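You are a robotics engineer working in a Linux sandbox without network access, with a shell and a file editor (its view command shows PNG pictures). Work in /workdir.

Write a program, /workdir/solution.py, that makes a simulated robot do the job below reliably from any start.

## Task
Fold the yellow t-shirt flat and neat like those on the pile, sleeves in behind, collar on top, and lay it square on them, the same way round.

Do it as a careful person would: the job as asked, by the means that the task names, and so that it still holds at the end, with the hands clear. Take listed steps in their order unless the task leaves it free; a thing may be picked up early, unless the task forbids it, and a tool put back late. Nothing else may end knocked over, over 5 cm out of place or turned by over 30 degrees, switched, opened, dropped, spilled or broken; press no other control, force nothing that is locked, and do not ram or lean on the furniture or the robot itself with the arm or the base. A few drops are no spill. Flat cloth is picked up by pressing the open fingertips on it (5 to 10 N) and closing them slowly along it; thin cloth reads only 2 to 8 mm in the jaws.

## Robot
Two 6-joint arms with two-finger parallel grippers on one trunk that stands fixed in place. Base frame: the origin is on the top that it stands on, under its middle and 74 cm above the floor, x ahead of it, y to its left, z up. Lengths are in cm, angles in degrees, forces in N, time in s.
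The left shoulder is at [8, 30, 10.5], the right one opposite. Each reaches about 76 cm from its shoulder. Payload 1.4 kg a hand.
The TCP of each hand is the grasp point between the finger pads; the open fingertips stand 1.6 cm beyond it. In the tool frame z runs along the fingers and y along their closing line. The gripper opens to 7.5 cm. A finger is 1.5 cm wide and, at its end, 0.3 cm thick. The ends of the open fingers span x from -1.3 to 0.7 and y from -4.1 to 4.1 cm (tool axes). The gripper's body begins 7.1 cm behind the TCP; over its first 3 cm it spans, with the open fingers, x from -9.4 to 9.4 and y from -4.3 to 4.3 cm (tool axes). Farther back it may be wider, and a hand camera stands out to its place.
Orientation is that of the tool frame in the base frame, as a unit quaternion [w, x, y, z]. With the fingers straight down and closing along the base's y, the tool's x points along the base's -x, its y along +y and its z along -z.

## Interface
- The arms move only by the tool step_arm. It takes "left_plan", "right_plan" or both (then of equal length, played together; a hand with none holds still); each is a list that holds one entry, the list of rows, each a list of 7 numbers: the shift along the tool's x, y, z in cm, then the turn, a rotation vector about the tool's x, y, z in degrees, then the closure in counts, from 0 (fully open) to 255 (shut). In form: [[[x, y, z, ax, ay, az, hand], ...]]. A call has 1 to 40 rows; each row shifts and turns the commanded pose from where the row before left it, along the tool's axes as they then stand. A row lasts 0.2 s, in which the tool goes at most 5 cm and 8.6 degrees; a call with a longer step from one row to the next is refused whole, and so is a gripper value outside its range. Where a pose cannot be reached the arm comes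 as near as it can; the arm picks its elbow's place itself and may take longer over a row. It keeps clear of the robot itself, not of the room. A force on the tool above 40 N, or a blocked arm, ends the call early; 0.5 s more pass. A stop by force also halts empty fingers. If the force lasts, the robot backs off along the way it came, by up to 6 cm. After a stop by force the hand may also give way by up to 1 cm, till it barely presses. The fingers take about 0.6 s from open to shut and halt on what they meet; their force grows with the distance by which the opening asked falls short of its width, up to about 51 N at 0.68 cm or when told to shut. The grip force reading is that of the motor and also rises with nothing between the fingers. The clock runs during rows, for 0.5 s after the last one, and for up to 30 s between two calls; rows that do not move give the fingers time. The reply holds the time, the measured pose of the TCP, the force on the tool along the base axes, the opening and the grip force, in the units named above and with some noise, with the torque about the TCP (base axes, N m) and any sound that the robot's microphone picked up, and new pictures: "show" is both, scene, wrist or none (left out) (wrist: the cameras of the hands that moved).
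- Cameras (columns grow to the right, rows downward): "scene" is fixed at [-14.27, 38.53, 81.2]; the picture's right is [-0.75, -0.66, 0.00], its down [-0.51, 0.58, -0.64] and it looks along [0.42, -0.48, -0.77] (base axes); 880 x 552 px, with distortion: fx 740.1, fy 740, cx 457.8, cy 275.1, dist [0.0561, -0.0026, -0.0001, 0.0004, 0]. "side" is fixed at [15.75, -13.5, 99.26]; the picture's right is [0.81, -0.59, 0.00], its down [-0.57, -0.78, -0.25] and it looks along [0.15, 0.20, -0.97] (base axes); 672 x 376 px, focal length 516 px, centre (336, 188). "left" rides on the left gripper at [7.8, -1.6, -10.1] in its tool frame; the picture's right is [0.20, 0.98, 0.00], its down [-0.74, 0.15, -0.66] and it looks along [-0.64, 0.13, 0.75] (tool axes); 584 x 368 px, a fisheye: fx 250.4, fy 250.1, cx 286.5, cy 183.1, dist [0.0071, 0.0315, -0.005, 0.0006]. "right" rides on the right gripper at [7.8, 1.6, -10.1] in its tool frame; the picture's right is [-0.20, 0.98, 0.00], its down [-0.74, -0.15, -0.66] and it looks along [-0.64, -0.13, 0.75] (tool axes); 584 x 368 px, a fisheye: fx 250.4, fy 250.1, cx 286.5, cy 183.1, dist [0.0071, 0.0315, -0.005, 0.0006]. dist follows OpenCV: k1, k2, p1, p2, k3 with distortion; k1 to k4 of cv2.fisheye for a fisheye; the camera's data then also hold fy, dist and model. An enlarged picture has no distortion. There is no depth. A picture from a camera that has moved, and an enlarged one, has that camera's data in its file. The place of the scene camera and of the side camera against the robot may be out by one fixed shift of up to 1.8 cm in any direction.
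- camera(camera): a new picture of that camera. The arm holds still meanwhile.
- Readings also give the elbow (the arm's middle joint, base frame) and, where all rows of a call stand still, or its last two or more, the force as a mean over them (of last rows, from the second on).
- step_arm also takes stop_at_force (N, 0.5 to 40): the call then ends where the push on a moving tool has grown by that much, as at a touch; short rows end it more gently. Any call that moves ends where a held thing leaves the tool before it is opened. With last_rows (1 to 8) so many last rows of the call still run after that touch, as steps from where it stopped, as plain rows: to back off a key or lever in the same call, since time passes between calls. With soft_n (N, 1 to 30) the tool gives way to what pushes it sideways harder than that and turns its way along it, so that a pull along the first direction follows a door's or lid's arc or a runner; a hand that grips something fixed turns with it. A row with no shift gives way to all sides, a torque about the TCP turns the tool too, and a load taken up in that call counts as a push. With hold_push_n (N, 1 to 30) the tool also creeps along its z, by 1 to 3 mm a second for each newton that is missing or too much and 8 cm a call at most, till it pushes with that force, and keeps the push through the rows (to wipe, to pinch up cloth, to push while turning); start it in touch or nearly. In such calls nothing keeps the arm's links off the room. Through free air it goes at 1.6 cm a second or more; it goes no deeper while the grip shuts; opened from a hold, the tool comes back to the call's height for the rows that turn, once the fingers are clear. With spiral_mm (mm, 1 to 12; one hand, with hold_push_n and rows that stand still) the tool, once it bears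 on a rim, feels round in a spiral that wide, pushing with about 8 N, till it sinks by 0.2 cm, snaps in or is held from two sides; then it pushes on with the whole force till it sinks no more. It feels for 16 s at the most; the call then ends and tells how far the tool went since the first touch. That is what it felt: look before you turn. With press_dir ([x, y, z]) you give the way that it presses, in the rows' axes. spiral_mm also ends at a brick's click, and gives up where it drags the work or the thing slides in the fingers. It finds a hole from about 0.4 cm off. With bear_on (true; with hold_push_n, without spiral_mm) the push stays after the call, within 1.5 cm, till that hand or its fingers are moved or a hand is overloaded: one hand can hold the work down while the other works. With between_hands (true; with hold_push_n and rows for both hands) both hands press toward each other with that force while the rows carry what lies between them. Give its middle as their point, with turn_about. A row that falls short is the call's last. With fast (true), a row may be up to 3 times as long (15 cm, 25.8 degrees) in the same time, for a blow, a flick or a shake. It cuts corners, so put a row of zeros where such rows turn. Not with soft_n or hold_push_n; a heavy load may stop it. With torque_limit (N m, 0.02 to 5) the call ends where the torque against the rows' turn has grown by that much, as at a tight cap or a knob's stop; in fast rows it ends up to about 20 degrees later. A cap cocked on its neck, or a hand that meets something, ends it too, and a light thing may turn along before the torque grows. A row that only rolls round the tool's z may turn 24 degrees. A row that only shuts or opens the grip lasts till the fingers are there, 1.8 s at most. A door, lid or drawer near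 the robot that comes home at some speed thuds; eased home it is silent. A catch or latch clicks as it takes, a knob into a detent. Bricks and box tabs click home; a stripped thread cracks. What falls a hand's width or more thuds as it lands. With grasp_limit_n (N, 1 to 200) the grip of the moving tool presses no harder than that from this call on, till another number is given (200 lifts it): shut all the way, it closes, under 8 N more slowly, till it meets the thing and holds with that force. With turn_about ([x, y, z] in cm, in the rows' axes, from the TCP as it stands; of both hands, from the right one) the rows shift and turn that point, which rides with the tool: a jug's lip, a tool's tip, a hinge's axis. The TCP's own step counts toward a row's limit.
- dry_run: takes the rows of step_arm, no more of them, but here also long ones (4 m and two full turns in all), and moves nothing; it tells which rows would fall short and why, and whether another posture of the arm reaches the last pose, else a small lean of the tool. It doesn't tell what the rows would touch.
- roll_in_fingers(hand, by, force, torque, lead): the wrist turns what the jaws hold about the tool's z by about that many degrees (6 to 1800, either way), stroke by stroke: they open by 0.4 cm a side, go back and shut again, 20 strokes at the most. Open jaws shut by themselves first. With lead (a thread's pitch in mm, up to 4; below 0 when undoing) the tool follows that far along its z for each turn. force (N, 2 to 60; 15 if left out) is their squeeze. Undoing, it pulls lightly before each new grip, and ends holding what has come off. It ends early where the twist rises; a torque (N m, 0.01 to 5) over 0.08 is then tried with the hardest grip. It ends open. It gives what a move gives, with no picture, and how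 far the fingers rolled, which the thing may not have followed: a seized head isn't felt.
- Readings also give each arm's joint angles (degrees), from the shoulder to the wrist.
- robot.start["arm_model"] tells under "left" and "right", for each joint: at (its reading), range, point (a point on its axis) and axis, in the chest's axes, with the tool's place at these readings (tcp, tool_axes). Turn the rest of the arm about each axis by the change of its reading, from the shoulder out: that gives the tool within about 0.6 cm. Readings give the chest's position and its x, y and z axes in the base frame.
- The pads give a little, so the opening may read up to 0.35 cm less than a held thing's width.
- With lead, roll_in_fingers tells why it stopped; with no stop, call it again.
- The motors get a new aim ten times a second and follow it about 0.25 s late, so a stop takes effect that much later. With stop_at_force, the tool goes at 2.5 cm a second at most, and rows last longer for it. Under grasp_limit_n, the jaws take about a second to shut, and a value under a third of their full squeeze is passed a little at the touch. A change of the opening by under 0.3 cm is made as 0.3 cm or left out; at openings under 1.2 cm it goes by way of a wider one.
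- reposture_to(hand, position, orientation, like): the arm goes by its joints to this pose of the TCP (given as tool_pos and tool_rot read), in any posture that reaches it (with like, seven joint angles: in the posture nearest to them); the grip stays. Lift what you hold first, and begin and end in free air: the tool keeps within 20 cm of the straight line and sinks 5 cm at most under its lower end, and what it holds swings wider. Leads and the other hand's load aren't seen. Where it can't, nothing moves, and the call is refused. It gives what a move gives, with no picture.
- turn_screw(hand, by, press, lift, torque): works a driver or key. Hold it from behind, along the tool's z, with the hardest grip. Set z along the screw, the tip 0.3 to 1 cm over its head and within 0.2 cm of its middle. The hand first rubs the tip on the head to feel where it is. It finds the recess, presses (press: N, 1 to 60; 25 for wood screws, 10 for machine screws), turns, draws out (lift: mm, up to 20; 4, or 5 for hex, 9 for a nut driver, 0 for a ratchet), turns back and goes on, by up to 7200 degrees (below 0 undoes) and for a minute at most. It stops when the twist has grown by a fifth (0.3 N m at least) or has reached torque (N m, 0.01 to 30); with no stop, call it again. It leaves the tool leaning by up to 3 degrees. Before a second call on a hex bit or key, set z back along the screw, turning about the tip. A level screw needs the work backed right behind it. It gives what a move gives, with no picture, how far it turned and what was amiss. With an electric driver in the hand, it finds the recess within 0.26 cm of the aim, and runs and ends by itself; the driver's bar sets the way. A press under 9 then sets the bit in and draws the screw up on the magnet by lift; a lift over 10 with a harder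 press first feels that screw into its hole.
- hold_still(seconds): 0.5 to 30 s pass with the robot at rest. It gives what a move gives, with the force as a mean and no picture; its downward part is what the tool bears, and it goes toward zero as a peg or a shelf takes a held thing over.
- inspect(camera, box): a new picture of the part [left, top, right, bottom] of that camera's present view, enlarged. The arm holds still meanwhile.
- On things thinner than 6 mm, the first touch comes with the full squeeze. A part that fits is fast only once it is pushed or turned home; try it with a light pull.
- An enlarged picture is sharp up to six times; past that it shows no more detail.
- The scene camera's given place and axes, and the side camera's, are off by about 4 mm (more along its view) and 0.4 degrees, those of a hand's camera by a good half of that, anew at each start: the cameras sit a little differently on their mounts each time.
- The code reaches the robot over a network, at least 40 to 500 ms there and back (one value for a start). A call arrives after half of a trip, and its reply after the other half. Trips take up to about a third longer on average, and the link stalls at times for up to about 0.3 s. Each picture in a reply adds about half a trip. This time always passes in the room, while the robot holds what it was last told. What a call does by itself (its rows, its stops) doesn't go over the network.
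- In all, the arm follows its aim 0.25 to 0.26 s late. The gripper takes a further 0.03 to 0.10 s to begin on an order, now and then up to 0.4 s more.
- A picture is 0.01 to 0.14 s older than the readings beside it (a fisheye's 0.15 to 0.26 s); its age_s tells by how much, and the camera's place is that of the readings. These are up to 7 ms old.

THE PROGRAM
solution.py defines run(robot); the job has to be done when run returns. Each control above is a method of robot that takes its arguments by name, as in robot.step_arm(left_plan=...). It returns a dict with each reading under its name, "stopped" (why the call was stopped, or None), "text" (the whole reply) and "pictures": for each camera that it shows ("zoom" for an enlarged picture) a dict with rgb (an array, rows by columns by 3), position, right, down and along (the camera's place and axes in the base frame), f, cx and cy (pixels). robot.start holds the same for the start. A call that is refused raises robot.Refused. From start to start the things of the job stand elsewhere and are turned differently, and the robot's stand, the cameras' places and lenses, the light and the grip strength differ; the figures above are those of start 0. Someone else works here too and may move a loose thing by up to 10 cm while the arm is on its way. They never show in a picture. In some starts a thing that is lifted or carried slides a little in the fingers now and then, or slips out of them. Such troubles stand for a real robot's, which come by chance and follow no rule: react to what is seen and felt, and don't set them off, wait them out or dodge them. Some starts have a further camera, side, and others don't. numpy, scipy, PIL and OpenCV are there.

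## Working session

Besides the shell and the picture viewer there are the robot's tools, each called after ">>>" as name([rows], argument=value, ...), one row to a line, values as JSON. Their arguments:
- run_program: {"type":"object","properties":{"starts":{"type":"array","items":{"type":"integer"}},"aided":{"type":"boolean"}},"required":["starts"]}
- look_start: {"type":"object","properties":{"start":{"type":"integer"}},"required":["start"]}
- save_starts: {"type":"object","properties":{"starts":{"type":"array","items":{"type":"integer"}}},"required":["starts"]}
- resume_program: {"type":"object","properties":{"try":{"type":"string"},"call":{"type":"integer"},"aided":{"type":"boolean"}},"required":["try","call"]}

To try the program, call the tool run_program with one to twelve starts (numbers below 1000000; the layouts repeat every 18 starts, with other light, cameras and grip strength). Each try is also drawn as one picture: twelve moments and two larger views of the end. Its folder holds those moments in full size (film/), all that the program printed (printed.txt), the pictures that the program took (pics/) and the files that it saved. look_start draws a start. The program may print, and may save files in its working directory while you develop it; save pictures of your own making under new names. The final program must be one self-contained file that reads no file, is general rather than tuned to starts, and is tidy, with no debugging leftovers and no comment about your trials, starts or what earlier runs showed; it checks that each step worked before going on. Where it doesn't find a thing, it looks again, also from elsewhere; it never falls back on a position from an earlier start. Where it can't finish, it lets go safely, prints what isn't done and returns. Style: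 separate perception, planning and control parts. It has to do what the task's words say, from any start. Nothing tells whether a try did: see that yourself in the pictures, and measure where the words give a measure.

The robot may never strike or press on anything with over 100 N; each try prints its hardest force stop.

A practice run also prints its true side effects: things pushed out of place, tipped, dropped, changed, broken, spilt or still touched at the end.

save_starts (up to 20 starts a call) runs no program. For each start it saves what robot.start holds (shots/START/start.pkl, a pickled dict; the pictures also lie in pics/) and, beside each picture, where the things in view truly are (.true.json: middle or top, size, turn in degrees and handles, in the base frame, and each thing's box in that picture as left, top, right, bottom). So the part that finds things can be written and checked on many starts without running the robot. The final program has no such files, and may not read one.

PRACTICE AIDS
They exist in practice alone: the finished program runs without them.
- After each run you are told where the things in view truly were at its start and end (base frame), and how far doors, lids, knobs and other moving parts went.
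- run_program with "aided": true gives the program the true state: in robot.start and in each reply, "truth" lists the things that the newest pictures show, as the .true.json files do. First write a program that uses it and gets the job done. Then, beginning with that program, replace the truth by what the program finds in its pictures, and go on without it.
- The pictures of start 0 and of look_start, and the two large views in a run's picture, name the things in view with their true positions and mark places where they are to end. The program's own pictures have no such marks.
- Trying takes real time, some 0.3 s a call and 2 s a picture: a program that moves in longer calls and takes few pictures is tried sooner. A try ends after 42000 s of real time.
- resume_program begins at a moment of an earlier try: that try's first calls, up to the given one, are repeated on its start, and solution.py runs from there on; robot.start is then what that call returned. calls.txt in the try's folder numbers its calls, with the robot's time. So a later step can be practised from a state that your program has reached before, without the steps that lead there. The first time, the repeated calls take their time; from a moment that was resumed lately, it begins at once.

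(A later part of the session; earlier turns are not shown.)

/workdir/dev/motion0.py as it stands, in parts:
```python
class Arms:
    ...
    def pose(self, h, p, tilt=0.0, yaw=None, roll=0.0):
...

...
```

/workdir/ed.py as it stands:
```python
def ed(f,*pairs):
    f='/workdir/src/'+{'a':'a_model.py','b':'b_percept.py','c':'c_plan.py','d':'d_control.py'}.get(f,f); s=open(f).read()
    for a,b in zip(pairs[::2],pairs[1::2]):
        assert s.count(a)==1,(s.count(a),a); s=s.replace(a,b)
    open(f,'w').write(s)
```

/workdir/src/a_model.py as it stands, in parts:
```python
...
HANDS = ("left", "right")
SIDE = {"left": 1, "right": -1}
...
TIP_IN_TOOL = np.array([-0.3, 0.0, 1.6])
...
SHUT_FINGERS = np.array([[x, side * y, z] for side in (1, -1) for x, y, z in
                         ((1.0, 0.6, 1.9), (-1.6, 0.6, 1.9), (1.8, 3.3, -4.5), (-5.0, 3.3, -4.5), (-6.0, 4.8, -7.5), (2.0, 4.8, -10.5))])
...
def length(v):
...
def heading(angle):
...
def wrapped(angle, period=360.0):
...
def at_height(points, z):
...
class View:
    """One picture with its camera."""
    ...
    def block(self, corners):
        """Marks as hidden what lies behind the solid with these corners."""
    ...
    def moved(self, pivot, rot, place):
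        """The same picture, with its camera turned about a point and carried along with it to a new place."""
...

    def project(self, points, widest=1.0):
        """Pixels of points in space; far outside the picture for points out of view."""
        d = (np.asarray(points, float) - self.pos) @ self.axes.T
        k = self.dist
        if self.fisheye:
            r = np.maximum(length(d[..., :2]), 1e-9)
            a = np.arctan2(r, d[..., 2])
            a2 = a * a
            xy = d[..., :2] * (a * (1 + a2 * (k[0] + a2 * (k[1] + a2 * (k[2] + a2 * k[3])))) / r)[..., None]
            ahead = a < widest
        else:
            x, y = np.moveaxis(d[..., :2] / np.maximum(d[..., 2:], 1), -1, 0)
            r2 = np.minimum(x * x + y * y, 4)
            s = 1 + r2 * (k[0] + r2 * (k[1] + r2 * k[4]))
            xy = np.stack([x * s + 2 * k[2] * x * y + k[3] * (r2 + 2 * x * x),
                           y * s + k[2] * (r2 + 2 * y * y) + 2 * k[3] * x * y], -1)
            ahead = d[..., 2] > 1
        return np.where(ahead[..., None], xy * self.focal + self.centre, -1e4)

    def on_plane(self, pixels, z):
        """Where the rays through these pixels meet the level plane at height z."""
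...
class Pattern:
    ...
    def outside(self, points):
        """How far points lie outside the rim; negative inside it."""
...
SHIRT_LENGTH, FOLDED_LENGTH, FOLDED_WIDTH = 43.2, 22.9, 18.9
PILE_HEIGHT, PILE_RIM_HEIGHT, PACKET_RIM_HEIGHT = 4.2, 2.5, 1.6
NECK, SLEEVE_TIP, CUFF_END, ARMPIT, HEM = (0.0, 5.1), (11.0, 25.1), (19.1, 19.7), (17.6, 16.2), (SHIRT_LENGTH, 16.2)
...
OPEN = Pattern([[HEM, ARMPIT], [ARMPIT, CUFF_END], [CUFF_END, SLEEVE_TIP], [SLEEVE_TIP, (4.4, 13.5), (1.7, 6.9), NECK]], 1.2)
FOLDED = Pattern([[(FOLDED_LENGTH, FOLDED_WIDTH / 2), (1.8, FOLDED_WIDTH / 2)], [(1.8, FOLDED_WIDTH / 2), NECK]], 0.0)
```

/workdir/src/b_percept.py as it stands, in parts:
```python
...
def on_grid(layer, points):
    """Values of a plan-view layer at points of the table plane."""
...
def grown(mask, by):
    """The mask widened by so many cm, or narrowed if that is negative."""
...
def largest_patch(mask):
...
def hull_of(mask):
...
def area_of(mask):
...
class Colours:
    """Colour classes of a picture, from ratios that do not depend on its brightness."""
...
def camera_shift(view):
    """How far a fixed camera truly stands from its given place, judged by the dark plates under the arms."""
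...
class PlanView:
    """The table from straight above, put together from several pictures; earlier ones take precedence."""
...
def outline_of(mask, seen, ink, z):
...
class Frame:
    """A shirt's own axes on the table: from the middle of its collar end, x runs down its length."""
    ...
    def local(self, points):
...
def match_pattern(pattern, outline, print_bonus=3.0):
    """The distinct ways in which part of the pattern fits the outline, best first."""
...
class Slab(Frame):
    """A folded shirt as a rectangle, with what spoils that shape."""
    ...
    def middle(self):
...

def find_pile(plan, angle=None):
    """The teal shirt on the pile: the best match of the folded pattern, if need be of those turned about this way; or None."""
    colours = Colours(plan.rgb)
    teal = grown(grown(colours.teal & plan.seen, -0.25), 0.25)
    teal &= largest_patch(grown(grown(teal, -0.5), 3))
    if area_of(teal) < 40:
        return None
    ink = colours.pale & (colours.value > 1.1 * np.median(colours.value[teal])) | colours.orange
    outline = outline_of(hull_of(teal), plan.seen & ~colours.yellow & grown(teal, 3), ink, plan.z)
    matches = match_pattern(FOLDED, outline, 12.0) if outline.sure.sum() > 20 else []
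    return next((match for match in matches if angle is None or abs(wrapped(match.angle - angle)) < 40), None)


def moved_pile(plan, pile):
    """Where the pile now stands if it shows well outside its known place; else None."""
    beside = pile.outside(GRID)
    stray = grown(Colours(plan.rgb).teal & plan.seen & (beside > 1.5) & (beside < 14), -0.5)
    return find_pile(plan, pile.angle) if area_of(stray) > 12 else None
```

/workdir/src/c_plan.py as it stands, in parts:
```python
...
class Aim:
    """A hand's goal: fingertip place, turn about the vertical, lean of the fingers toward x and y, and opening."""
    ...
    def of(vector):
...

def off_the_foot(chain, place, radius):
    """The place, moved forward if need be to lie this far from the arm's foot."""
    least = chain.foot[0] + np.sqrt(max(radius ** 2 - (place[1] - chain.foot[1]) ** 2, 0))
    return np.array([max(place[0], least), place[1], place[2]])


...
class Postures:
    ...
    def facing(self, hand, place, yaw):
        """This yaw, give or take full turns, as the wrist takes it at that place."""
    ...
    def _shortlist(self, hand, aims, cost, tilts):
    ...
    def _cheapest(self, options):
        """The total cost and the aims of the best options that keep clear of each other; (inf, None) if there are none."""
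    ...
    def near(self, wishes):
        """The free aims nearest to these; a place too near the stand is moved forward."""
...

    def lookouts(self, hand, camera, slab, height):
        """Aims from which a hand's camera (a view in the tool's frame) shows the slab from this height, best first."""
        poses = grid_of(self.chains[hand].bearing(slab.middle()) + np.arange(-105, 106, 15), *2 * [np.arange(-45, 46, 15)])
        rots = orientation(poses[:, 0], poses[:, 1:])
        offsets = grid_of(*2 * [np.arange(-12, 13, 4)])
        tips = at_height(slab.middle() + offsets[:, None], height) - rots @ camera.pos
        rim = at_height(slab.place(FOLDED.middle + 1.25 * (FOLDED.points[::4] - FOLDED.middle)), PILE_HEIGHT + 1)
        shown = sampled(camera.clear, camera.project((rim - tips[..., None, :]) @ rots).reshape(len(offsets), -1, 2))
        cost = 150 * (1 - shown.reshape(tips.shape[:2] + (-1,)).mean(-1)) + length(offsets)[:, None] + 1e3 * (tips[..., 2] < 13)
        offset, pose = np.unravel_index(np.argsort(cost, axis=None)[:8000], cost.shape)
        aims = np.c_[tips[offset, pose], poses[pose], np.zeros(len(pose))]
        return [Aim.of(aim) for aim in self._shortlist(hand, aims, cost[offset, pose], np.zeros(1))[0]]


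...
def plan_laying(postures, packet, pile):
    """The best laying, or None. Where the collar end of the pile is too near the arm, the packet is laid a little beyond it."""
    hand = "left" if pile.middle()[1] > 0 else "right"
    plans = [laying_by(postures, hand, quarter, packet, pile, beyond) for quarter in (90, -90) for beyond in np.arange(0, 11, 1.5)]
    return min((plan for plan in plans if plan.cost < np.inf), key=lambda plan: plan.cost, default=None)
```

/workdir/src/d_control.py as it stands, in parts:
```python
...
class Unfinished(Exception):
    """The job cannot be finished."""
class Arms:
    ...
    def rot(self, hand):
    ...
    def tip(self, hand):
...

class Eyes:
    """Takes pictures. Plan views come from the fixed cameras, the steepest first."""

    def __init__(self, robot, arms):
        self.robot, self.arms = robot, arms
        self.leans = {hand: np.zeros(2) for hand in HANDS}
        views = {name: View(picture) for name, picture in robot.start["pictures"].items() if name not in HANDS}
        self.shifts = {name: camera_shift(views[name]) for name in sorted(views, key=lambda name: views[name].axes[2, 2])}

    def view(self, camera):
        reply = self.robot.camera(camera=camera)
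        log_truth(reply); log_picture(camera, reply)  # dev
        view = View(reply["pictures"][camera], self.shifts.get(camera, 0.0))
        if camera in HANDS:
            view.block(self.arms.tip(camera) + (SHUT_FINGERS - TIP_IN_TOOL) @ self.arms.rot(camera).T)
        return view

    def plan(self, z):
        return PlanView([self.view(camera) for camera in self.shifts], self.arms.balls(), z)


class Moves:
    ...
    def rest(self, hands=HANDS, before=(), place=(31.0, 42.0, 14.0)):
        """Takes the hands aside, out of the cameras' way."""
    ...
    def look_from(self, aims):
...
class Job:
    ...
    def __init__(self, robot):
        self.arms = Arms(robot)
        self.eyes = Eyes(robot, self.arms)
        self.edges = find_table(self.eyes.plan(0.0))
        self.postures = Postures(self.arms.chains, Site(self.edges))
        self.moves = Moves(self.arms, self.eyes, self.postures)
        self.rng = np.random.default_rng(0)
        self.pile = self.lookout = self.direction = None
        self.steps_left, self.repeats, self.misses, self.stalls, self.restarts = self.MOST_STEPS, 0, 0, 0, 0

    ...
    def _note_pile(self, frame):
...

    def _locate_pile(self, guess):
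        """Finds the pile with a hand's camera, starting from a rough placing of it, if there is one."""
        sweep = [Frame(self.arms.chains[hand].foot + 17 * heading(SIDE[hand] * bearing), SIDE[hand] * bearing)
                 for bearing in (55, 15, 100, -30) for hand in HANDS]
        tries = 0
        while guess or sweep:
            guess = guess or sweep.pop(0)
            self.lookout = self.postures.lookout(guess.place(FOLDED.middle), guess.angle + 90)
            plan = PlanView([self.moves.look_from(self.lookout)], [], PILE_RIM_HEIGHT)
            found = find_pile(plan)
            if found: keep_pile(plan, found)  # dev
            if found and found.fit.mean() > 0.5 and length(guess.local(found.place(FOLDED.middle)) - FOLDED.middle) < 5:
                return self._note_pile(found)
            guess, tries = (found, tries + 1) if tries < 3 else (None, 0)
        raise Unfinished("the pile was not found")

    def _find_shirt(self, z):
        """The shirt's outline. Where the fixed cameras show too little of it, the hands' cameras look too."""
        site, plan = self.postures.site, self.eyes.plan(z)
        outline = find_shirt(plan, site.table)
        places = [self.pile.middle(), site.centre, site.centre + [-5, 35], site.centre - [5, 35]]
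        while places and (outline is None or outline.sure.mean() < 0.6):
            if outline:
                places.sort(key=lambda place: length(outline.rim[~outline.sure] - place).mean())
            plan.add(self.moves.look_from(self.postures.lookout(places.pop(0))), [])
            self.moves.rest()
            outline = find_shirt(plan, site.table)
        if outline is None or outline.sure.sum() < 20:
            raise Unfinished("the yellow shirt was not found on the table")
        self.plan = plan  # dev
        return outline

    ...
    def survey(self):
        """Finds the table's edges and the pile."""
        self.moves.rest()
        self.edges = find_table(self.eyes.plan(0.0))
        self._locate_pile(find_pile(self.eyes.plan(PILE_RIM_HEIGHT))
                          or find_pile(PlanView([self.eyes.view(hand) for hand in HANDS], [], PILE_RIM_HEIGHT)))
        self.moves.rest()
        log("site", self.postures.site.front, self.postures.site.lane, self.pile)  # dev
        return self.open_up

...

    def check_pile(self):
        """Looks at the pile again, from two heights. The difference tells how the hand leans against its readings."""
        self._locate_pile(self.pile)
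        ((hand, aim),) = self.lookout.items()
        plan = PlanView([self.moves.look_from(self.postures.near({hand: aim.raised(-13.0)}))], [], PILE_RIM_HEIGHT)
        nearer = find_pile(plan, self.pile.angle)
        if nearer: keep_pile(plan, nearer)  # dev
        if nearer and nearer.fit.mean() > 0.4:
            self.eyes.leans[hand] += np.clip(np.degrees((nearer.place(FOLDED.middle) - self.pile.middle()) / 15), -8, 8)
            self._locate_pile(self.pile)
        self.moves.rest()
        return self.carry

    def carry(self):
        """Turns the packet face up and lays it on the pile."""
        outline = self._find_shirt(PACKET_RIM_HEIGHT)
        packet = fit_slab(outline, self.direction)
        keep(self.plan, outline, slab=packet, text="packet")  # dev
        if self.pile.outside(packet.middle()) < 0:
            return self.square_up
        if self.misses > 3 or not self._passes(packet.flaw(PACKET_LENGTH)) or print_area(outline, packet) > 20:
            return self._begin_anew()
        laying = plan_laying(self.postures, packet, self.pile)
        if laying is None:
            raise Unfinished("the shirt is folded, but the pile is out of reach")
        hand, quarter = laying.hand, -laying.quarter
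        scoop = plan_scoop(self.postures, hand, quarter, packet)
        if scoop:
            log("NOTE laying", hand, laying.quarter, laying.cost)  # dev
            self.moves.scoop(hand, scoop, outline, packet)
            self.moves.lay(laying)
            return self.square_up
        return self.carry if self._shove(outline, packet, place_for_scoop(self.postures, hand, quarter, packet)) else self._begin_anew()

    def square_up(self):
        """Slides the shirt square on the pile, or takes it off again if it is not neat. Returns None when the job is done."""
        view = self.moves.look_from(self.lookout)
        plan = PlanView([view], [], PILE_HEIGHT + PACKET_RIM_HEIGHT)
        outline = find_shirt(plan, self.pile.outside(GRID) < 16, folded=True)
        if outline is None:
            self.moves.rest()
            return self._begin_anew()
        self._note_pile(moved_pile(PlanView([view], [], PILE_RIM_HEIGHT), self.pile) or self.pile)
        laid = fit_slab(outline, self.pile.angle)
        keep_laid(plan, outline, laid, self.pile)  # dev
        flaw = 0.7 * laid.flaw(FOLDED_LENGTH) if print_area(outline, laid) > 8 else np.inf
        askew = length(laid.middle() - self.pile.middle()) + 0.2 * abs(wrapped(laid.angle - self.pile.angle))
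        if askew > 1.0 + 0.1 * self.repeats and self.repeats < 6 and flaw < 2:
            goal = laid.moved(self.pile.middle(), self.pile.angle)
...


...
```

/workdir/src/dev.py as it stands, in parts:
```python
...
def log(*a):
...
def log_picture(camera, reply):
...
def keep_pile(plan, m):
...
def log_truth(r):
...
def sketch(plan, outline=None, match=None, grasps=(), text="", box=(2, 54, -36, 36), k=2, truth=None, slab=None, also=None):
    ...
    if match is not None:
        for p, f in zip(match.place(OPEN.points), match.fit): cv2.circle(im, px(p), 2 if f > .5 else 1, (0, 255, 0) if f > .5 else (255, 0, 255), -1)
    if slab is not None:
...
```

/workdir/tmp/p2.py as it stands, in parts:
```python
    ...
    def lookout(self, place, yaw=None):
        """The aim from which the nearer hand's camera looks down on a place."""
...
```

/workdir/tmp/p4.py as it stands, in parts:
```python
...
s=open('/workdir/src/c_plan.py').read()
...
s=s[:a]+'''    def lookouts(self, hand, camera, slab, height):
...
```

```bash
cd /workdir && cat > tmp/p5.py <<'E'
from ed import ed
def cut(f,a,b,new):
    f='/workdir/src/'+f; s=open(f).read(); i=s.index(a); j=s.index(b,i) if b else len(s); open(f,'w').write(s[:i]+new+s[j:])
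ed('a','''    def project(self, points, widest=1.0):''','''    def corrected(self, change):
        """The same picture, with a rotation vector and a shift added to its camera's pose."""
        return self.moved(self.pos, Rotation.from_rotvec(change[:3], degrees=True).as_matrix(), self.pos + change[3:])

    def project(self, points, widest=1.0):''','= 4.2, 2.5, 1.6','= 4.2, 2.8, 1.6')
cut('b_percept.py','def find_pile(','def moved_pile','''def pile_outline(plan):
    """The outline of the teal shirt on top of the pile, or None."""
    colours = Colours(plan.rgb)
    teal = grown(grown(colours.teal & plan.seen, -0.25), 0.25)
    teal &= largest_patch(grown(grown(teal, -0.5), 3))
    if area_of(teal) < 40:
        return None
    ink = colours.pale & (colours.value > 1.1 * np.median(colours.value[teal])) | colours.orange
    outline = outline_of(hull_of(teal), plan.seen & ~colours.yellow & grown(teal, 3), ink, plan.z)
    return outline if outline.sure.sum() > 20 else None


def find_pile(plan, angle=None):
    """The match of the folded pattern that agrees best with the pile's rim and print, and roughly with this angle; or None."""
    outline = pile_outline(plan)
    matches = match_pattern(FOLDED, outline, 12.0) if outline else []
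    return next((match for match in matches if angle is None or abs(wrapped(match.angle - angle)) < 40), None)


def camera_error(view, pile):
    """The correction of a hand camera's pose with which the pile appears in its true shape and at its known place."""
    outline = pile_outline(PlanView([view], [], PILE_RIM_HEIGHT))
    pixels = view.project(at_height(outline.rim[outline.sure], outline.z))

    def misfit(change):
        return np.r_[FOLDED.outside(pile.local(view.corrected(change).on_plane(pixels, outline.z))), 0.08 * change]

    def slopes(change):
        return np.array([misfit(change + step) - misfit(change - step) for step in np.eye(6) / 4]).T * 2

    return optimize.least_squares(misfit, np.zeros(6), slopes, loss="soft_l1", f_scale=0.5, max_nfev=20).x


''')
ed('c','''    def lookouts(self, hand, camera, slab, height):
        """Aims from which a hand's camera (a view in the tool's frame) shows the slab from this height, best first."""
''','''    def lookout(self, cameras, slab):
        """The aim from which the nearer hand's camera (a view in the tool's frame) best shows this slab from above."""
        hand = nearer_hand(slab.middle())
        camera = cameras[hand]
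''','offsets[:, None], height)','offsets[:, None], 39.0)','1.25 * (FOLDED','1.4 * (FOLDED',' + 1e3 * (tips[..., 2] < 13)','',
'''        return [Aim.of(aim) for aim in self._shortlist(hand, aims, cost[offset, pose], np.zeros(1))[0]]
''','''        return self._cheapest({hand: self._shortlist(hand, aims, cost[offset, pose], np.zeros(1))})[1] or self.near({hand: Aim.of(aims[0])})

    def close_look(self, pile):
        """An aim low over the pile, where errors of the arm's readings shift its camera and its fingertips alike."""
        hand, place = nearer_hand(pile.middle()), pile.place([pile.length / 2, -4.0])
        yaw = self.facing(hand, place, pile.angle + 90)
        return self.near({hand: Aim(at_height(place, PILE_HEIGHT + 5), yaw, tuple(-10 * heading(yaw)))})
''','def off_the_foot','''def nearer_hand(place):
    return "left" if place[1] > 0 else "right"


def off_the_foot''','''    hand = "left" if pile.middle()[1] > 0 else "right"
''','''    hand = nearer_hand(pile.middle())
''')
cut('d_control.py','class Eyes:','    def plan(self, z)','''class Eyes:
    """Takes pictures. Plan views come from the fixed cameras, the steepest first."""

    def __init__(self, robot, arms):
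        self.robot, self.arms = robot, arms
        views = {name: View(picture) for name, picture in robot.start["pictures"].items() if name not in HANDS}
        self.shifts = {name: camera_shift(views[name]) for name in sorted(views, key=lambda name: views[name].axes[2, 2])}
        self.on_hands = {hand: self.view(hand).moved(arms.tip(hand), arms.rot(hand).T, 0.0) for hand in HANDS}

    def view(self, camera):
        reply = self.robot.camera(camera=camera)
        log_truth(reply); log_picture(camera, reply)  # dev
        view = View(reply["pictures"][camera], self.shifts.get(camera, 0.0))
        if camera in HANDS:
            view.block(self.arms.tip(camera) + (SHUT_FINGERS - TIP_IN_TOOL) @ self.arms.rot(camera).T)
        return view

''')
cut('d_control.py','    def _locate_pile(','    def _find_shirt','''    def _sight_pile(self, guess):
        """Looks for the pile with the hands' cameras, first at a rough placing of it, till one has it in full view."""
        sweep = [Frame(self.arms.chains[hand].foot + 17 * heading(SIDE[hand] * bearing), SIDE[hand] * bearing)
                 for bearing in (55, 15, 100, -30) for hand in HANDS]
        tries = 0
        while guess or sweep:
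            guess = guess or sweep.pop(0)
            self.lookout = self.postures.lookout(self.eyes.on_hands, Slab(guess.origin, guess.angle))
            view = self.moves.look_from(self.lookout)
            plan = PlanView([view], [], PILE_RIM_HEIGHT)
            found = find_pile(plan)
            if found: keep_pile(plan, found)  # dev
            if found and found.fit.mean() > 0.4 and on_grid(plan.seen, found.place(FOLDED.points)).mean() > 0.95 - 0.1 * tries:
                return view, found
            guess, tries = (found, tries + 1) if tries < 3 else (None, 0)
        raise Unfinished("the pile was not found")

    def _locate_pile(self, guess):
        """Notes where the pile lies for the fingers, and how the view of it from the lookout has to be corrected."""
        view, found = self._sight_pile(guess)
        self._note_pile(found)
        for _ in range(2):
            plan = PlanView([self.moves.look_from(self.postures.close_look(self.pile))], [], PILE_RIM_HEIGHT)
            found = find_pile(plan, self.pile.angle)
            if found: keep_pile(plan, found)  # dev
            change = length(found.place(FOLDED.middle) - self.pile.middle()) if found else np.inf
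            if change < 6:
                self._note_pile(Slab(found.origin, found.angle).moved(found.place(FOLDED.middle), self.pile.angle))
            if change < 2:
                break
        self.correction = camera_error(view, self.pile)
        log("NOTE correction", self.correction)  # dev
        self.moves.rest()

''')
cut('d_control.py','    def check_pile(','    def carry','''    def check_pile(self):
        """Looks at the pile again, since it may have been moved."""
        self._locate_pile(self.pile)
        return self.carry

''')
ed('d','self.pile = self.lookout = self.direction = None','self.pile = self.lookout = self.correction = self.direction = None',
'self.postures.lookout(places.pop(0))','self.postures.lookout(self.eyes.on_hands, self.pile.moved(places.pop(0), 90.0))',
'''for hand in HANDS], [], PILE_RIM_HEIGHT)))
        self.moves.rest()
''','''for hand in HANDS], [], PILE_RIM_HEIGHT)))
''','view = self.moves.look_from(self.lookout)\n        plan = PlanView([view], [], PILE_HEIGHT','view = self.moves.look_from(self.lookout).corrected(self.correction)\n        plan = PlanView([view], [], PILE_HEIGHT')
ed('dev.py','for p, f in zip(match.place(OPEN.points), match.fit)','for p, f in zip(match.place((OPEN if len(match.fit) == len(OPEN.points) else FOLDED).points), match.fit)')
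E
PYTHONPATH=. python tmp/p5.py && cat >> ed.py <<'E'
def cut(f,a,b,new):
    f='/workdir/src/'+{'a':'a_model.py','b':'b_percept.py','c':'c_plan.py','d':'d_control.py'}.get(f,f); s=open(f).read(); i=s.index(a); j=s.index(b,i) if b else len(s); open(f,'w').write(s[:i]+new+s[j:])
E
python build.py && for i in 0 1 3 4 6 8 9 10 11 12 13 14 16 17; do echo "-- $i"; rm tmp/fake_start$i/s*; python fake.py $i heap,up,first,strip,pack,piled 2>&1 | grep -v shove | tail -7; grep -E "TROUBLE|== s.. pile " tmp/fake_start$i/log.txt | cut -c13-38 | paste -s;  grep laid tmp/fake_start$i/log.txt | tail -1; done
```

```text
-- 0
63 0.96 [0.1 0.2] 0.0 []	49 0.64 [-0.   0.1] -0.1 [	63 0.96 [0.1 0.2] -0.1 []	49 0.64 [-0.1  0.1] -0.1 [
== s16 laid [-0.   0.2] 0 P33 []
-- 1
63 0.96 [0.  0.2] 0.2 []	48 0.63 [-0.1  0.1] 0.1 []	63 0.95 [0.1 0.3] -0.0 []	50 0.64 [-0.   0.1] -0.3 [
== s14 laid [-0.   0.2] 0 P33 []
-- 3
63 0.96 [0.1 0.1] 0.0 []	49 0.64 [-0.   0.1] -0.1 [	63 0.96 [-0.1  0.3] 0.1 []	49 0.64 [-0.   0.1] -0.1 [
== s15 laid [-0.1  0.2] 0 P33 []
-- 4
63 0.96 [-0.1  0.2] 0.0 []	49 0.64 [-0.   0.1] 0.1 []	63 0.95 [0.  0.1] 0.1 []	49 0.64 [-0.   0.1] 0.0 []
== s16 laid [-0.   0.2] 0 P33 []
-- 6
63 0.96 [0.1 0.3] 0.0 []	50 0.64 [-0.   0.1] -0.1 [	62 0.94 [0.  0.3] -0.0 []	50 0.64 [-0.   0.1] -0.3 [
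== s16 laid [-0.1  0.2] -0 P33 []
-- 8
56 0.86 [0.1 0.2] 0.0 []	63 0.95 [0.  0.3] -0.0 []	50 0.65 [-0.   0.1] -0.0 [	63 0.96 [-0.   0.3] 0.2 []	49 0.64 [-0.   0.1] -0.3 [
== s18 laid [-0.1  0.2] 0 P33 []
-- 9
63 0.95 [-0.1  0.2] -0.2 [	50 0.62 [0.1 0.1] -0.8 []	63 0.95 [0.1 0.1] -0.2 []	50 0.62 [0.1 0.1] -0.8 []
== s16 laid [0.  0.2] 0 P33 []
-- 10
63 0.95 [-0.   0.1] -0.1 [	49 0.63 [-0.   0.1] -0.4 [	63 0.95 [-0.   0.2] 0.1 []	49 0.63 [-0.   0.1] -0.6 [
== s17 laid [-0.1  0.2] 0 P33 []
-- 11
Not done: the yellow shirt was not found on the table.
63 0.95 [-0.   0.3] 0.1 []	45 0.58 [-0.1  0.1] -0.1 [
-- 12
53 0.75 [-0.2  0.2] 0.0 []	63 0.95 [0.  0.2] 0.1 []	50 0.64 [-0.   0.1] -0.1 [	63 0.96 [0.  0.2] 0.1 []	50 0.64 [-0.1  0.1] 0.0 []
== s18 laid [-0.   0.2] 0 P33 []
-- 13
63 0.96 [ 0.2 -0.1] -0.2 [	49 0.63 [-0.   0.1] -0.2 [	63 0.96 [ 0.  -0.1] -0.0 [	50 0.64 [-0.   0.1] -0.0 [
== s14 laid [ 0.  -0.3] -0 P33 []
-- 14
63 0.96 [0.2 0. ] 0.0 []	49 0.63 [-0.1  0.1] -0.1 [	63 0.95 [-0.2  0.3] 0.0 []	49 0.64 [-0.   0.1] -0.1 [
== s17 laid [-0.1  0.2] 0 P33 []
-- 16
63 0.95 [-0.1  0.2] 0.1 []	48 0.62 [-0.1  0.1] -0.2 [	63 0.96 [0.1 0.2] 0.0 []	49 0.63 [-0.   0.1] -0.4 [
== s17 laid [-0.   0.2] -0 P33 []
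-- 17
63 0.96 [0.1 0.1] 0.1 []	48 0.63 [-0.   0.1] 0.1 []	63 0.96 [-0.1  0.3] 0.1 []	49 0.63 [-0.   0.1] -0.0 [
== s15 laid [-0.1  0.2] 0 P33 []
```

```bash
cd /workdir && grep -E "STEP|==|TROUBLE" tmp/fake_start11/log.txt | cut -c1-110 | head -12
```

```text
STEP survey 0.0
== s01 pile 63 0.95 [-0.   0.3] 0.1 []
== s02 pile 45 0.58 [-0.1  0.1] -0.1 []
STEP open_up 7.2
== s03 corner None A268 P0 t7 [(array([ 26.3, -13. ]), 112, np.float64(6.0))]
STEP open_up 18.0
== s04 fold 83 A1439 P31 t18 [(array([ 21.8, -21.5]), 200, 4.2), (array([ 9.3, 13. ]), 200, 4.2)]
STEP open_up 31.8
== s05 fold 57 A1125 P0 t32 [(array([ 34.1, -19.9]), 182, 4.2), (array([32.9, 16.7]), 182, 4.2)]
STEP open_up 45.4
== s06 corner None A797 P0 t45 [(array([31.4, 17.8]), 52, np.float64(5.0)), (array([ 18.9, -24.2]), 80, np.flo
STEP open_up 60.4
```

>>> run_program(starts=[42,43,44,45,46,47,48,49,50,51,52,53], aided=true)

```text
start 42: the program ran to its end; ended at 268 s after 140 calls; force stops 0; side effects: none; picture: runs/031_start42/film.png
truly, at the start (base frame, cm): yellow t-shirt middle [27.6, 12.0, 3.6], its own corners (two of the hem, then the upper outer ends) [[28.2, 12.8, 2.4], [27.6, 13.4, 0.1], [25.6, 7.6, 0.1], [25.6, 22.0, 0.1]], the middle of its top edge [20.6, 13.4, 0.5], 18% lying open; folded teal t-shirt middle [22.9, 51.5, 3.1], turned 111.0 degrees; folded red t-shirt middle [22.7, 52.2, 1.0], turned 109.0 degrees
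truly, at the end (base frame, cm): yellow t-shirt middle [24.5, -0.1, 0.7], its own corners (two of the hem, then the upper outer ends) [[45.6, 14.8, 0.2], [42.0, -16.8, 1.3], [20.4, -17.3, 1.9], [18.7, 22.8, 0.8]], the middle of its top edge [22.9, -1.1, 1.0], 68% lying open; folded teal t-shirt middle [22.9, 51.5, 3.1], turned 111.0 degrees; folded red t-shirt middle [22.7, 52.2, 1.0], turned 109.0 degrees
Not done: cap.

start 43: the program ran to its end; ended at 265 s after 132 calls; force stops 0; side effects: none; picture: runs/031_start43/film.png
truly, at the start (base frame, cm): yellow t-shirt middle [19.2, 14.5, 3.6], its own corners (two of the hem, then the upper outer ends) [[19.7, 15.4, 2.4], [19.1, 16.0, 0.1], [17.9, 9.9, 0.1], [15.8, 24.2, 0.1]], the middle of its top edge [12.2, 15.0, 0.5], 18% lying open; folded teal t-shirt middle [14.0, 50.5, 3.1], turned 65.0 degrees; folded red t-shirt middle [14.6, 50.7, 1.0], turned 63.0 degrees
truly, at the end (base frame, cm): yellow t-shirt middle [25.9, -3.7, 0.6], its own corners (two of the hem, then the upper outer ends) [[35.4, 16.4, 0.2], [19.5, 19.0, 0.5], [29.1, -14.3, 1.5], [42.8, -11.9, 0.8]], the middle of its top edge [19.2, -22.5, 0.2], 72% lying open; folded teal t-shirt middle [14.0, 50.5, 3.1], turned 65.0 degrees; folded red t-shirt middle [14.6, 50.7, 1.0], turned 63.0 degrees
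Not done: cap.

start 44: the program ran to its end; ended at 283 s after 141 calls; force stops 0; side effects: none; picture: runs/031_start44/film.png
truly, at the start (base frame, cm): yellow t-shirt middle [21.7, 1.7, 3.6], its own corners (two of the hem, then the upper outer ends) [[22.6, 2.3, 2.4], [22.3, 3.1, 0.1], [18.5, -1.9, 0.1], [22.9, 11.9, 0.1]], the middle of its top edge [15.6, 5.2, 0.5], 18% lying open; folded teal t-shirt middle [29.6, 50.5, 3.1], turned 111.0 degrees; folded red t-shirt middle [29.4, 51.2, 1.0], turned 108.0 degrees
truly, at the end (base frame, cm): yellow t-shirt middle [25.9, -4.4, 0.6], its own corners (two of the hem, then the upper outer ends) [[19.3, 19.6, 0.5], [38.0, 14.9, 0.2], [42.0, -13.6, 0.1], [29.0, -13.9, 1.3]], the middle of its top edge [20.3, -22.1, 0.2], 71% lying open; folded teal t-shirt middle [29.6, 50.5, 3.1], turned 111.0 degrees; folded red t-shirt middle [29.4, 51.2, 1.0], turned 108.0 degrees
Not done: cap.

start 45: the program ran to its end; ended at 267 s after 123 calls; force stops 0; side effects: none; picture: runs/031_start45/film.png
truly, at the start (base frame, cm): yellow t-shirt middle [20.6, -13.6, 3.6], its own corners (two of the hem, then the upper outer ends) [[19.7, -14.2, 2.4], [20.0, -15.0, 0.1], [23.8, -10.1, 0.1], [19.3, -23.8, 0.1]], the middle of its top edge [26.7, -17.2, 0.5], 18% lying open; sun cap middle [43.0, -64.0, 4.7], turned -20.0 degrees; folded teal t-shirt middle [7.5, -55.1, 3.1], turned -85.0 degrees; folded red t-shirt middle [7.7, -55.7, 1.0], turned -88.0 degrees
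truly, at the end (base frame, cm): yellow t-shirt middle [26.1, -2.0, 0.7], its own corners (two of the hem, then the upper outer ends) [[16.8, 20.3, 1.3], [36.1, 19.6, 0.2], [43.5, -12.2, 0.8], [27.8, -12.3, 0.6]], the middle of its top edge [24.0, -21.7, 0.2], 71% lying open
Not done: cap.

start 46: the program ran to its end; ended at 279 s after 135 calls; force stops 2, the hardest at 40 N; side effects: none; picture: runs/031_start46/film.png
truly, at the start (base frame, cm): yellow t-shirt middle [18.2, 6.5, 3.6], its own corners (two of the hem, then the upper outer ends) [[18.9, 7.2, 2.4], [18.4, 7.9, 0.1], [15.9, 2.2, 0.1], [17.1, 16.6, 0.1]], the middle of its top edge [11.4, 8.5, 0.5], 18% lying open; folded teal t-shirt middle [24.9, 44.8, 3.1], turned 93.0 degrees; folded red t-shirt middle [24.8, 45.5, 1.0], turned 90.0 degrees
truly, at the end (base frame, cm): yellow t-shirt middle [26.2, -3.6, 0.7], its own corners (two of the hem, then the upper outer ends) [[17.8, 19.8, 0.5], [37.7, 16.1, 0.2], [43.3, -14.8, 0.1], [29.5, -11.9, 2.1]], the middle of its top edge [20.8, -22.4, 1.3], 72% lying open; folded teal t-shirt middle [24.9, 44.8, 3.1], turned 93.0 degrees; folded red t-shirt middle [24.8, 45.5, 1.0], turned 90.0 degrees
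Not done: cap.

start 47: the program ran to its end; ended at 280 s after 129 calls; force stops 0; side effects: none; picture: runs/031_start47/film.png
truly, at the start (base frame, cm): yellow t-shirt middle [20.9, -3.6, 3.6], its own corners (two of the hem, then the upper outer ends) [[21.6, -2.9, 2.4], [21.2, -2.2, 0.1], [18.2, -7.7, 0.1], [20.4, 6.6, 0.1]], the middle of its top edge [14.2, -1.1, 0.5], 18% lying open; folded teal t-shirt middle [26.5, 34.2, 3.1], turned 91.0 degrees; folded red t-shirt middle [26.5, 35.1, 1.0], turned 88.0 degrees
truly, at the end (base frame, cm): yellow t-shirt middle [25.6, -5.9, 0.6], its own corners (two of the hem, then the upper outer ends) [[36.3, 14.6, 0.2], [14.6, 17.7, 0.9], [29.2, -13.7, 0.8], [43.3, -17.2, 0.1]], the middle of its top edge [19.4, -25.7, 0.2], 70% lying open; folded teal t-shirt middle [26.5, 34.2, 3.1], turned 91.0 degrees; folded red t-shirt middle [26.5, 35.1, 1.0], turned 88.0 degrees
Not done: cap.

start 48: the program ran to its end; ended at 290 s after 126 calls; force stops 1, the hardest at 41 N; side effects: none; picture: runs/031_start48/film.png
truly, at the start (base frame, cm): yellow t-shirt middle [22.8, 16.3, 3.6], its own corners (two of the hem, then the upper outer ends) [[23.2, 17.3, 2.4], [22.5, 17.8, 0.1], [21.8, 11.6, 0.1], [18.5, 25.6, 0.1]], the middle of its top edge [15.7, 16.2, 0.5], 18% lying open; folded teal t-shirt middle [17.7, 57.3, 3.1], turned 99.0 degrees; folded red t-shirt middle [17.4, 57.5, 1.0], turned 96.0 degrees
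truly, at the end (base frame, cm): yellow t-shirt middle [25.7, 4.2, 0.6], its own corners (two of the hem, then the upper outer ends) [[15.4, -19.3, 2.0], [39.2, -15.9, 0.5], [44.9, 17.3, 0.3], [28.0, 13.5, 0.9]], the middle of its top edge [19.3, 23.8, 0.2], 74% lying open
Not done: cap.

start 49: the program ran to its end; ended at 284 s after 133 calls; force stops 0; side effects: none; picture: runs/031_start49/film.png
truly, at the start (base frame, cm): yellow t-shirt middle [25.9, 9.7, 3.6], its own corners (two of the hem, then the upper outer ends) [[26.0, 10.7, 2.4], [25.2, 11.0, 0.1], [26.3, 4.9, 0.1], [19.2, 17.5, 0.1]], the middle of its top edge [19.1, 7.6, 0.5], 18% lying open; folded teal t-shirt middle [30.0, 35.5, 3.1], turned 110.0 degrees; folded red t-shirt middle [29.7, 36.1, 1.0], turned 107.0 degrees
truly, at the end (base frame, cm): yellow t-shirt middle [25.4, -6.2, 0.6], its own corners (two of the hem, then the upper outer ends) [[15.3, 15.5, 0.6], [33.3, 15.4, 0.2], [45.0, -13.4, 0.4], [28.7, -16.9, 1.0]], the middle of its top edge [24.7, -26.3, 0.2], 68% lying open; folded teal t-shirt middle [30.0, 35.5, 3.1], turned 110.0 degrees; folded red t-shirt middle [29.7, 36.1, 1.0], turned 107.0 degrees
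Not done: cap.

start 50: the program ran to its end; ended at 266 s after 131 calls; force stops 0; side effects: none; picture: runs/031_start50/film.png
truly, at the start (base frame, cm): yellow t-shirt middle [27.5, 13.2, 3.6], its own corners (two of the hem, then the upper outer ends) [[28.0, 14.1, 2.4], [27.3, 14.7, 0.1], [26.5, 8.5, 0.1], [23.6, 22.6, 0.1]], the middle of its top edge [20.5, 13.3, 0.5], 18% lying open; folded teal t-shirt middle [21.2, 49.9, 3.1], turned 103.0 degrees; folded red t-shirt middle [21.0, 50.1, 1.0], turned 101.0 degrees
truly, at the end (base frame, cm): yellow t-shirt middle [26.7, -4.4, 0.5], its own corners (two of the hem, then the upper outer ends) [[40.4, 17.5, 0.2], [16.7, 17.8, 0.9], [24.1, -14.6, 1.4], [48.4, -15.3, 0.9]], the middle of its top edge [23.7, -23.8, 0.2], 79% lying open; folded teal t-shirt middle [21.2, 49.9, 3.1], turned 103.0 degrees; folded red t-shirt middle [21.0, 50.1, 1.0], turned 101.0 degrees
Not done: cap.

start 51: the program ran to its end; ended at 282 s after 137 calls; force stops 0; side effects: none; picture: runs/031_start51/film.png
truly, at the start (base frame, cm): yellow t-shirt middle [19.7, 7.1, 3.6], its own corners (two of the hem, then the upper outer ends) [[20.3, 8.0, 2.4], [19.6, 8.6, 0.1], [18.2, 2.5, 0.1], [16.6, 16.8, 0.1]], the middle of its top edge [12.7, 7.8, 0.5], 18% lying open; folded teal t-shirt middle [24.2, 48.2, 3.1], turned 99.0 degrees; folded red t-shirt middle [24.0, 48.4, 1.0], turned 97.0 degrees
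truly, at the end (base frame, cm): yellow t-shirt middle [23.3, -2.0, 0.7], its own corners (two of the hem, then the upper outer ends) [[15.1, 20.1, 0.9], [32.5, 17.5, 0.2], [42.6, -8.3, 0.1], [25.1, -10.4, 1.2]], the middle of its top edge [22.4, -22.1, 0.2], 68% lying open; folded teal t-shirt middle [24.2, 48.2, 3.1], turned 99.0 degrees; folded red t-shirt middle [24.0, 48.4, 1.0], turned 97.0 degrees
Not done: cap.

start 52: the program ran to its end; ended at 287 s after 138 calls; force stops 0; side effects: none; picture: runs/031_start52/film.png
truly, at the start (base frame, cm): yellow t-shirt middle [25.1, 10.5, 3.6], its own corners (two of the hem, then the upper outer ends) [[25.4, 11.5, 2.4], [24.7, 12.0, 0.1], [24.5, 5.7, 0.1], [20.2, 19.5, 0.1]], the middle of its top edge [18.0, 9.9, 0.5], 18% lying open; folded teal t-shirt middle [28.2, 37.3, 3.1], turned 85.0 degrees; folded red t-shirt middle [28.4, 38.6, 1.0], turned 82.0 degrees
truly, at the end (base frame, cm): yellow t-shirt middle [26.6, -3.8, 0.5], its own corners (two of the hem, then the upper outer ends) [[19.8, 17.8, 0.6], [37.6, 18.4, 0.2], [48.4, -13.2, 0.3], [28.6, -14.2, 1.0]], the middle of its top edge [25.4, -23.2, 0.2], 76% lying open; folded teal t-shirt middle [28.2, 37.3, 3.1], turned 85.0 degrees; folded red t-shirt middle [28.4, 38.6, 1.0], turned 82.0 degrees
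Not done: cap.

start 53: the program ran to its end; ended at 280 s after 132 calls; force stops 0; side effects: none; picture: runs/031_start53/film.png
truly, at the start (base frame, cm): yellow t-shirt middle [16.6, 7.1, 3.6], its own corners (two of the hem, then the upper outer ends) [[17.3, 7.8, 2.4], [16.8, 8.6, 0.1], [14.1, 3.0, 0.1], [15.8, 17.3, 0.1]], the middle of its top edge [9.9, 9.4, 0.5], 18% lying open; folded teal t-shirt middle [24.7, 54.4, 3.1], turned 112.0 degrees; folded red t-shirt middle [24.5, 55.1, 1.0], turned 109.0 degrees
truly, at the end (base frame, cm): yellow t-shirt middle [30.3, 0.1, -0.1], its own corners (two of the hem, then the upper outer ends) [[36.0, 21.1, 0.2], [12.5, 15.7, 0.6], [15.6, -18.9, 2.2], [46.1, -0.2, -11.7]], the middle of its top edge [37.2, -15.8, 0.8], 76% lying open; folded teal t-shirt middle [24.7, 54.4, 3.1], turned 112.0 degrees; folded red t-shirt middle [24.5, 55.1, 1.0], turned 109.0 degrees
Not done: cap.
```

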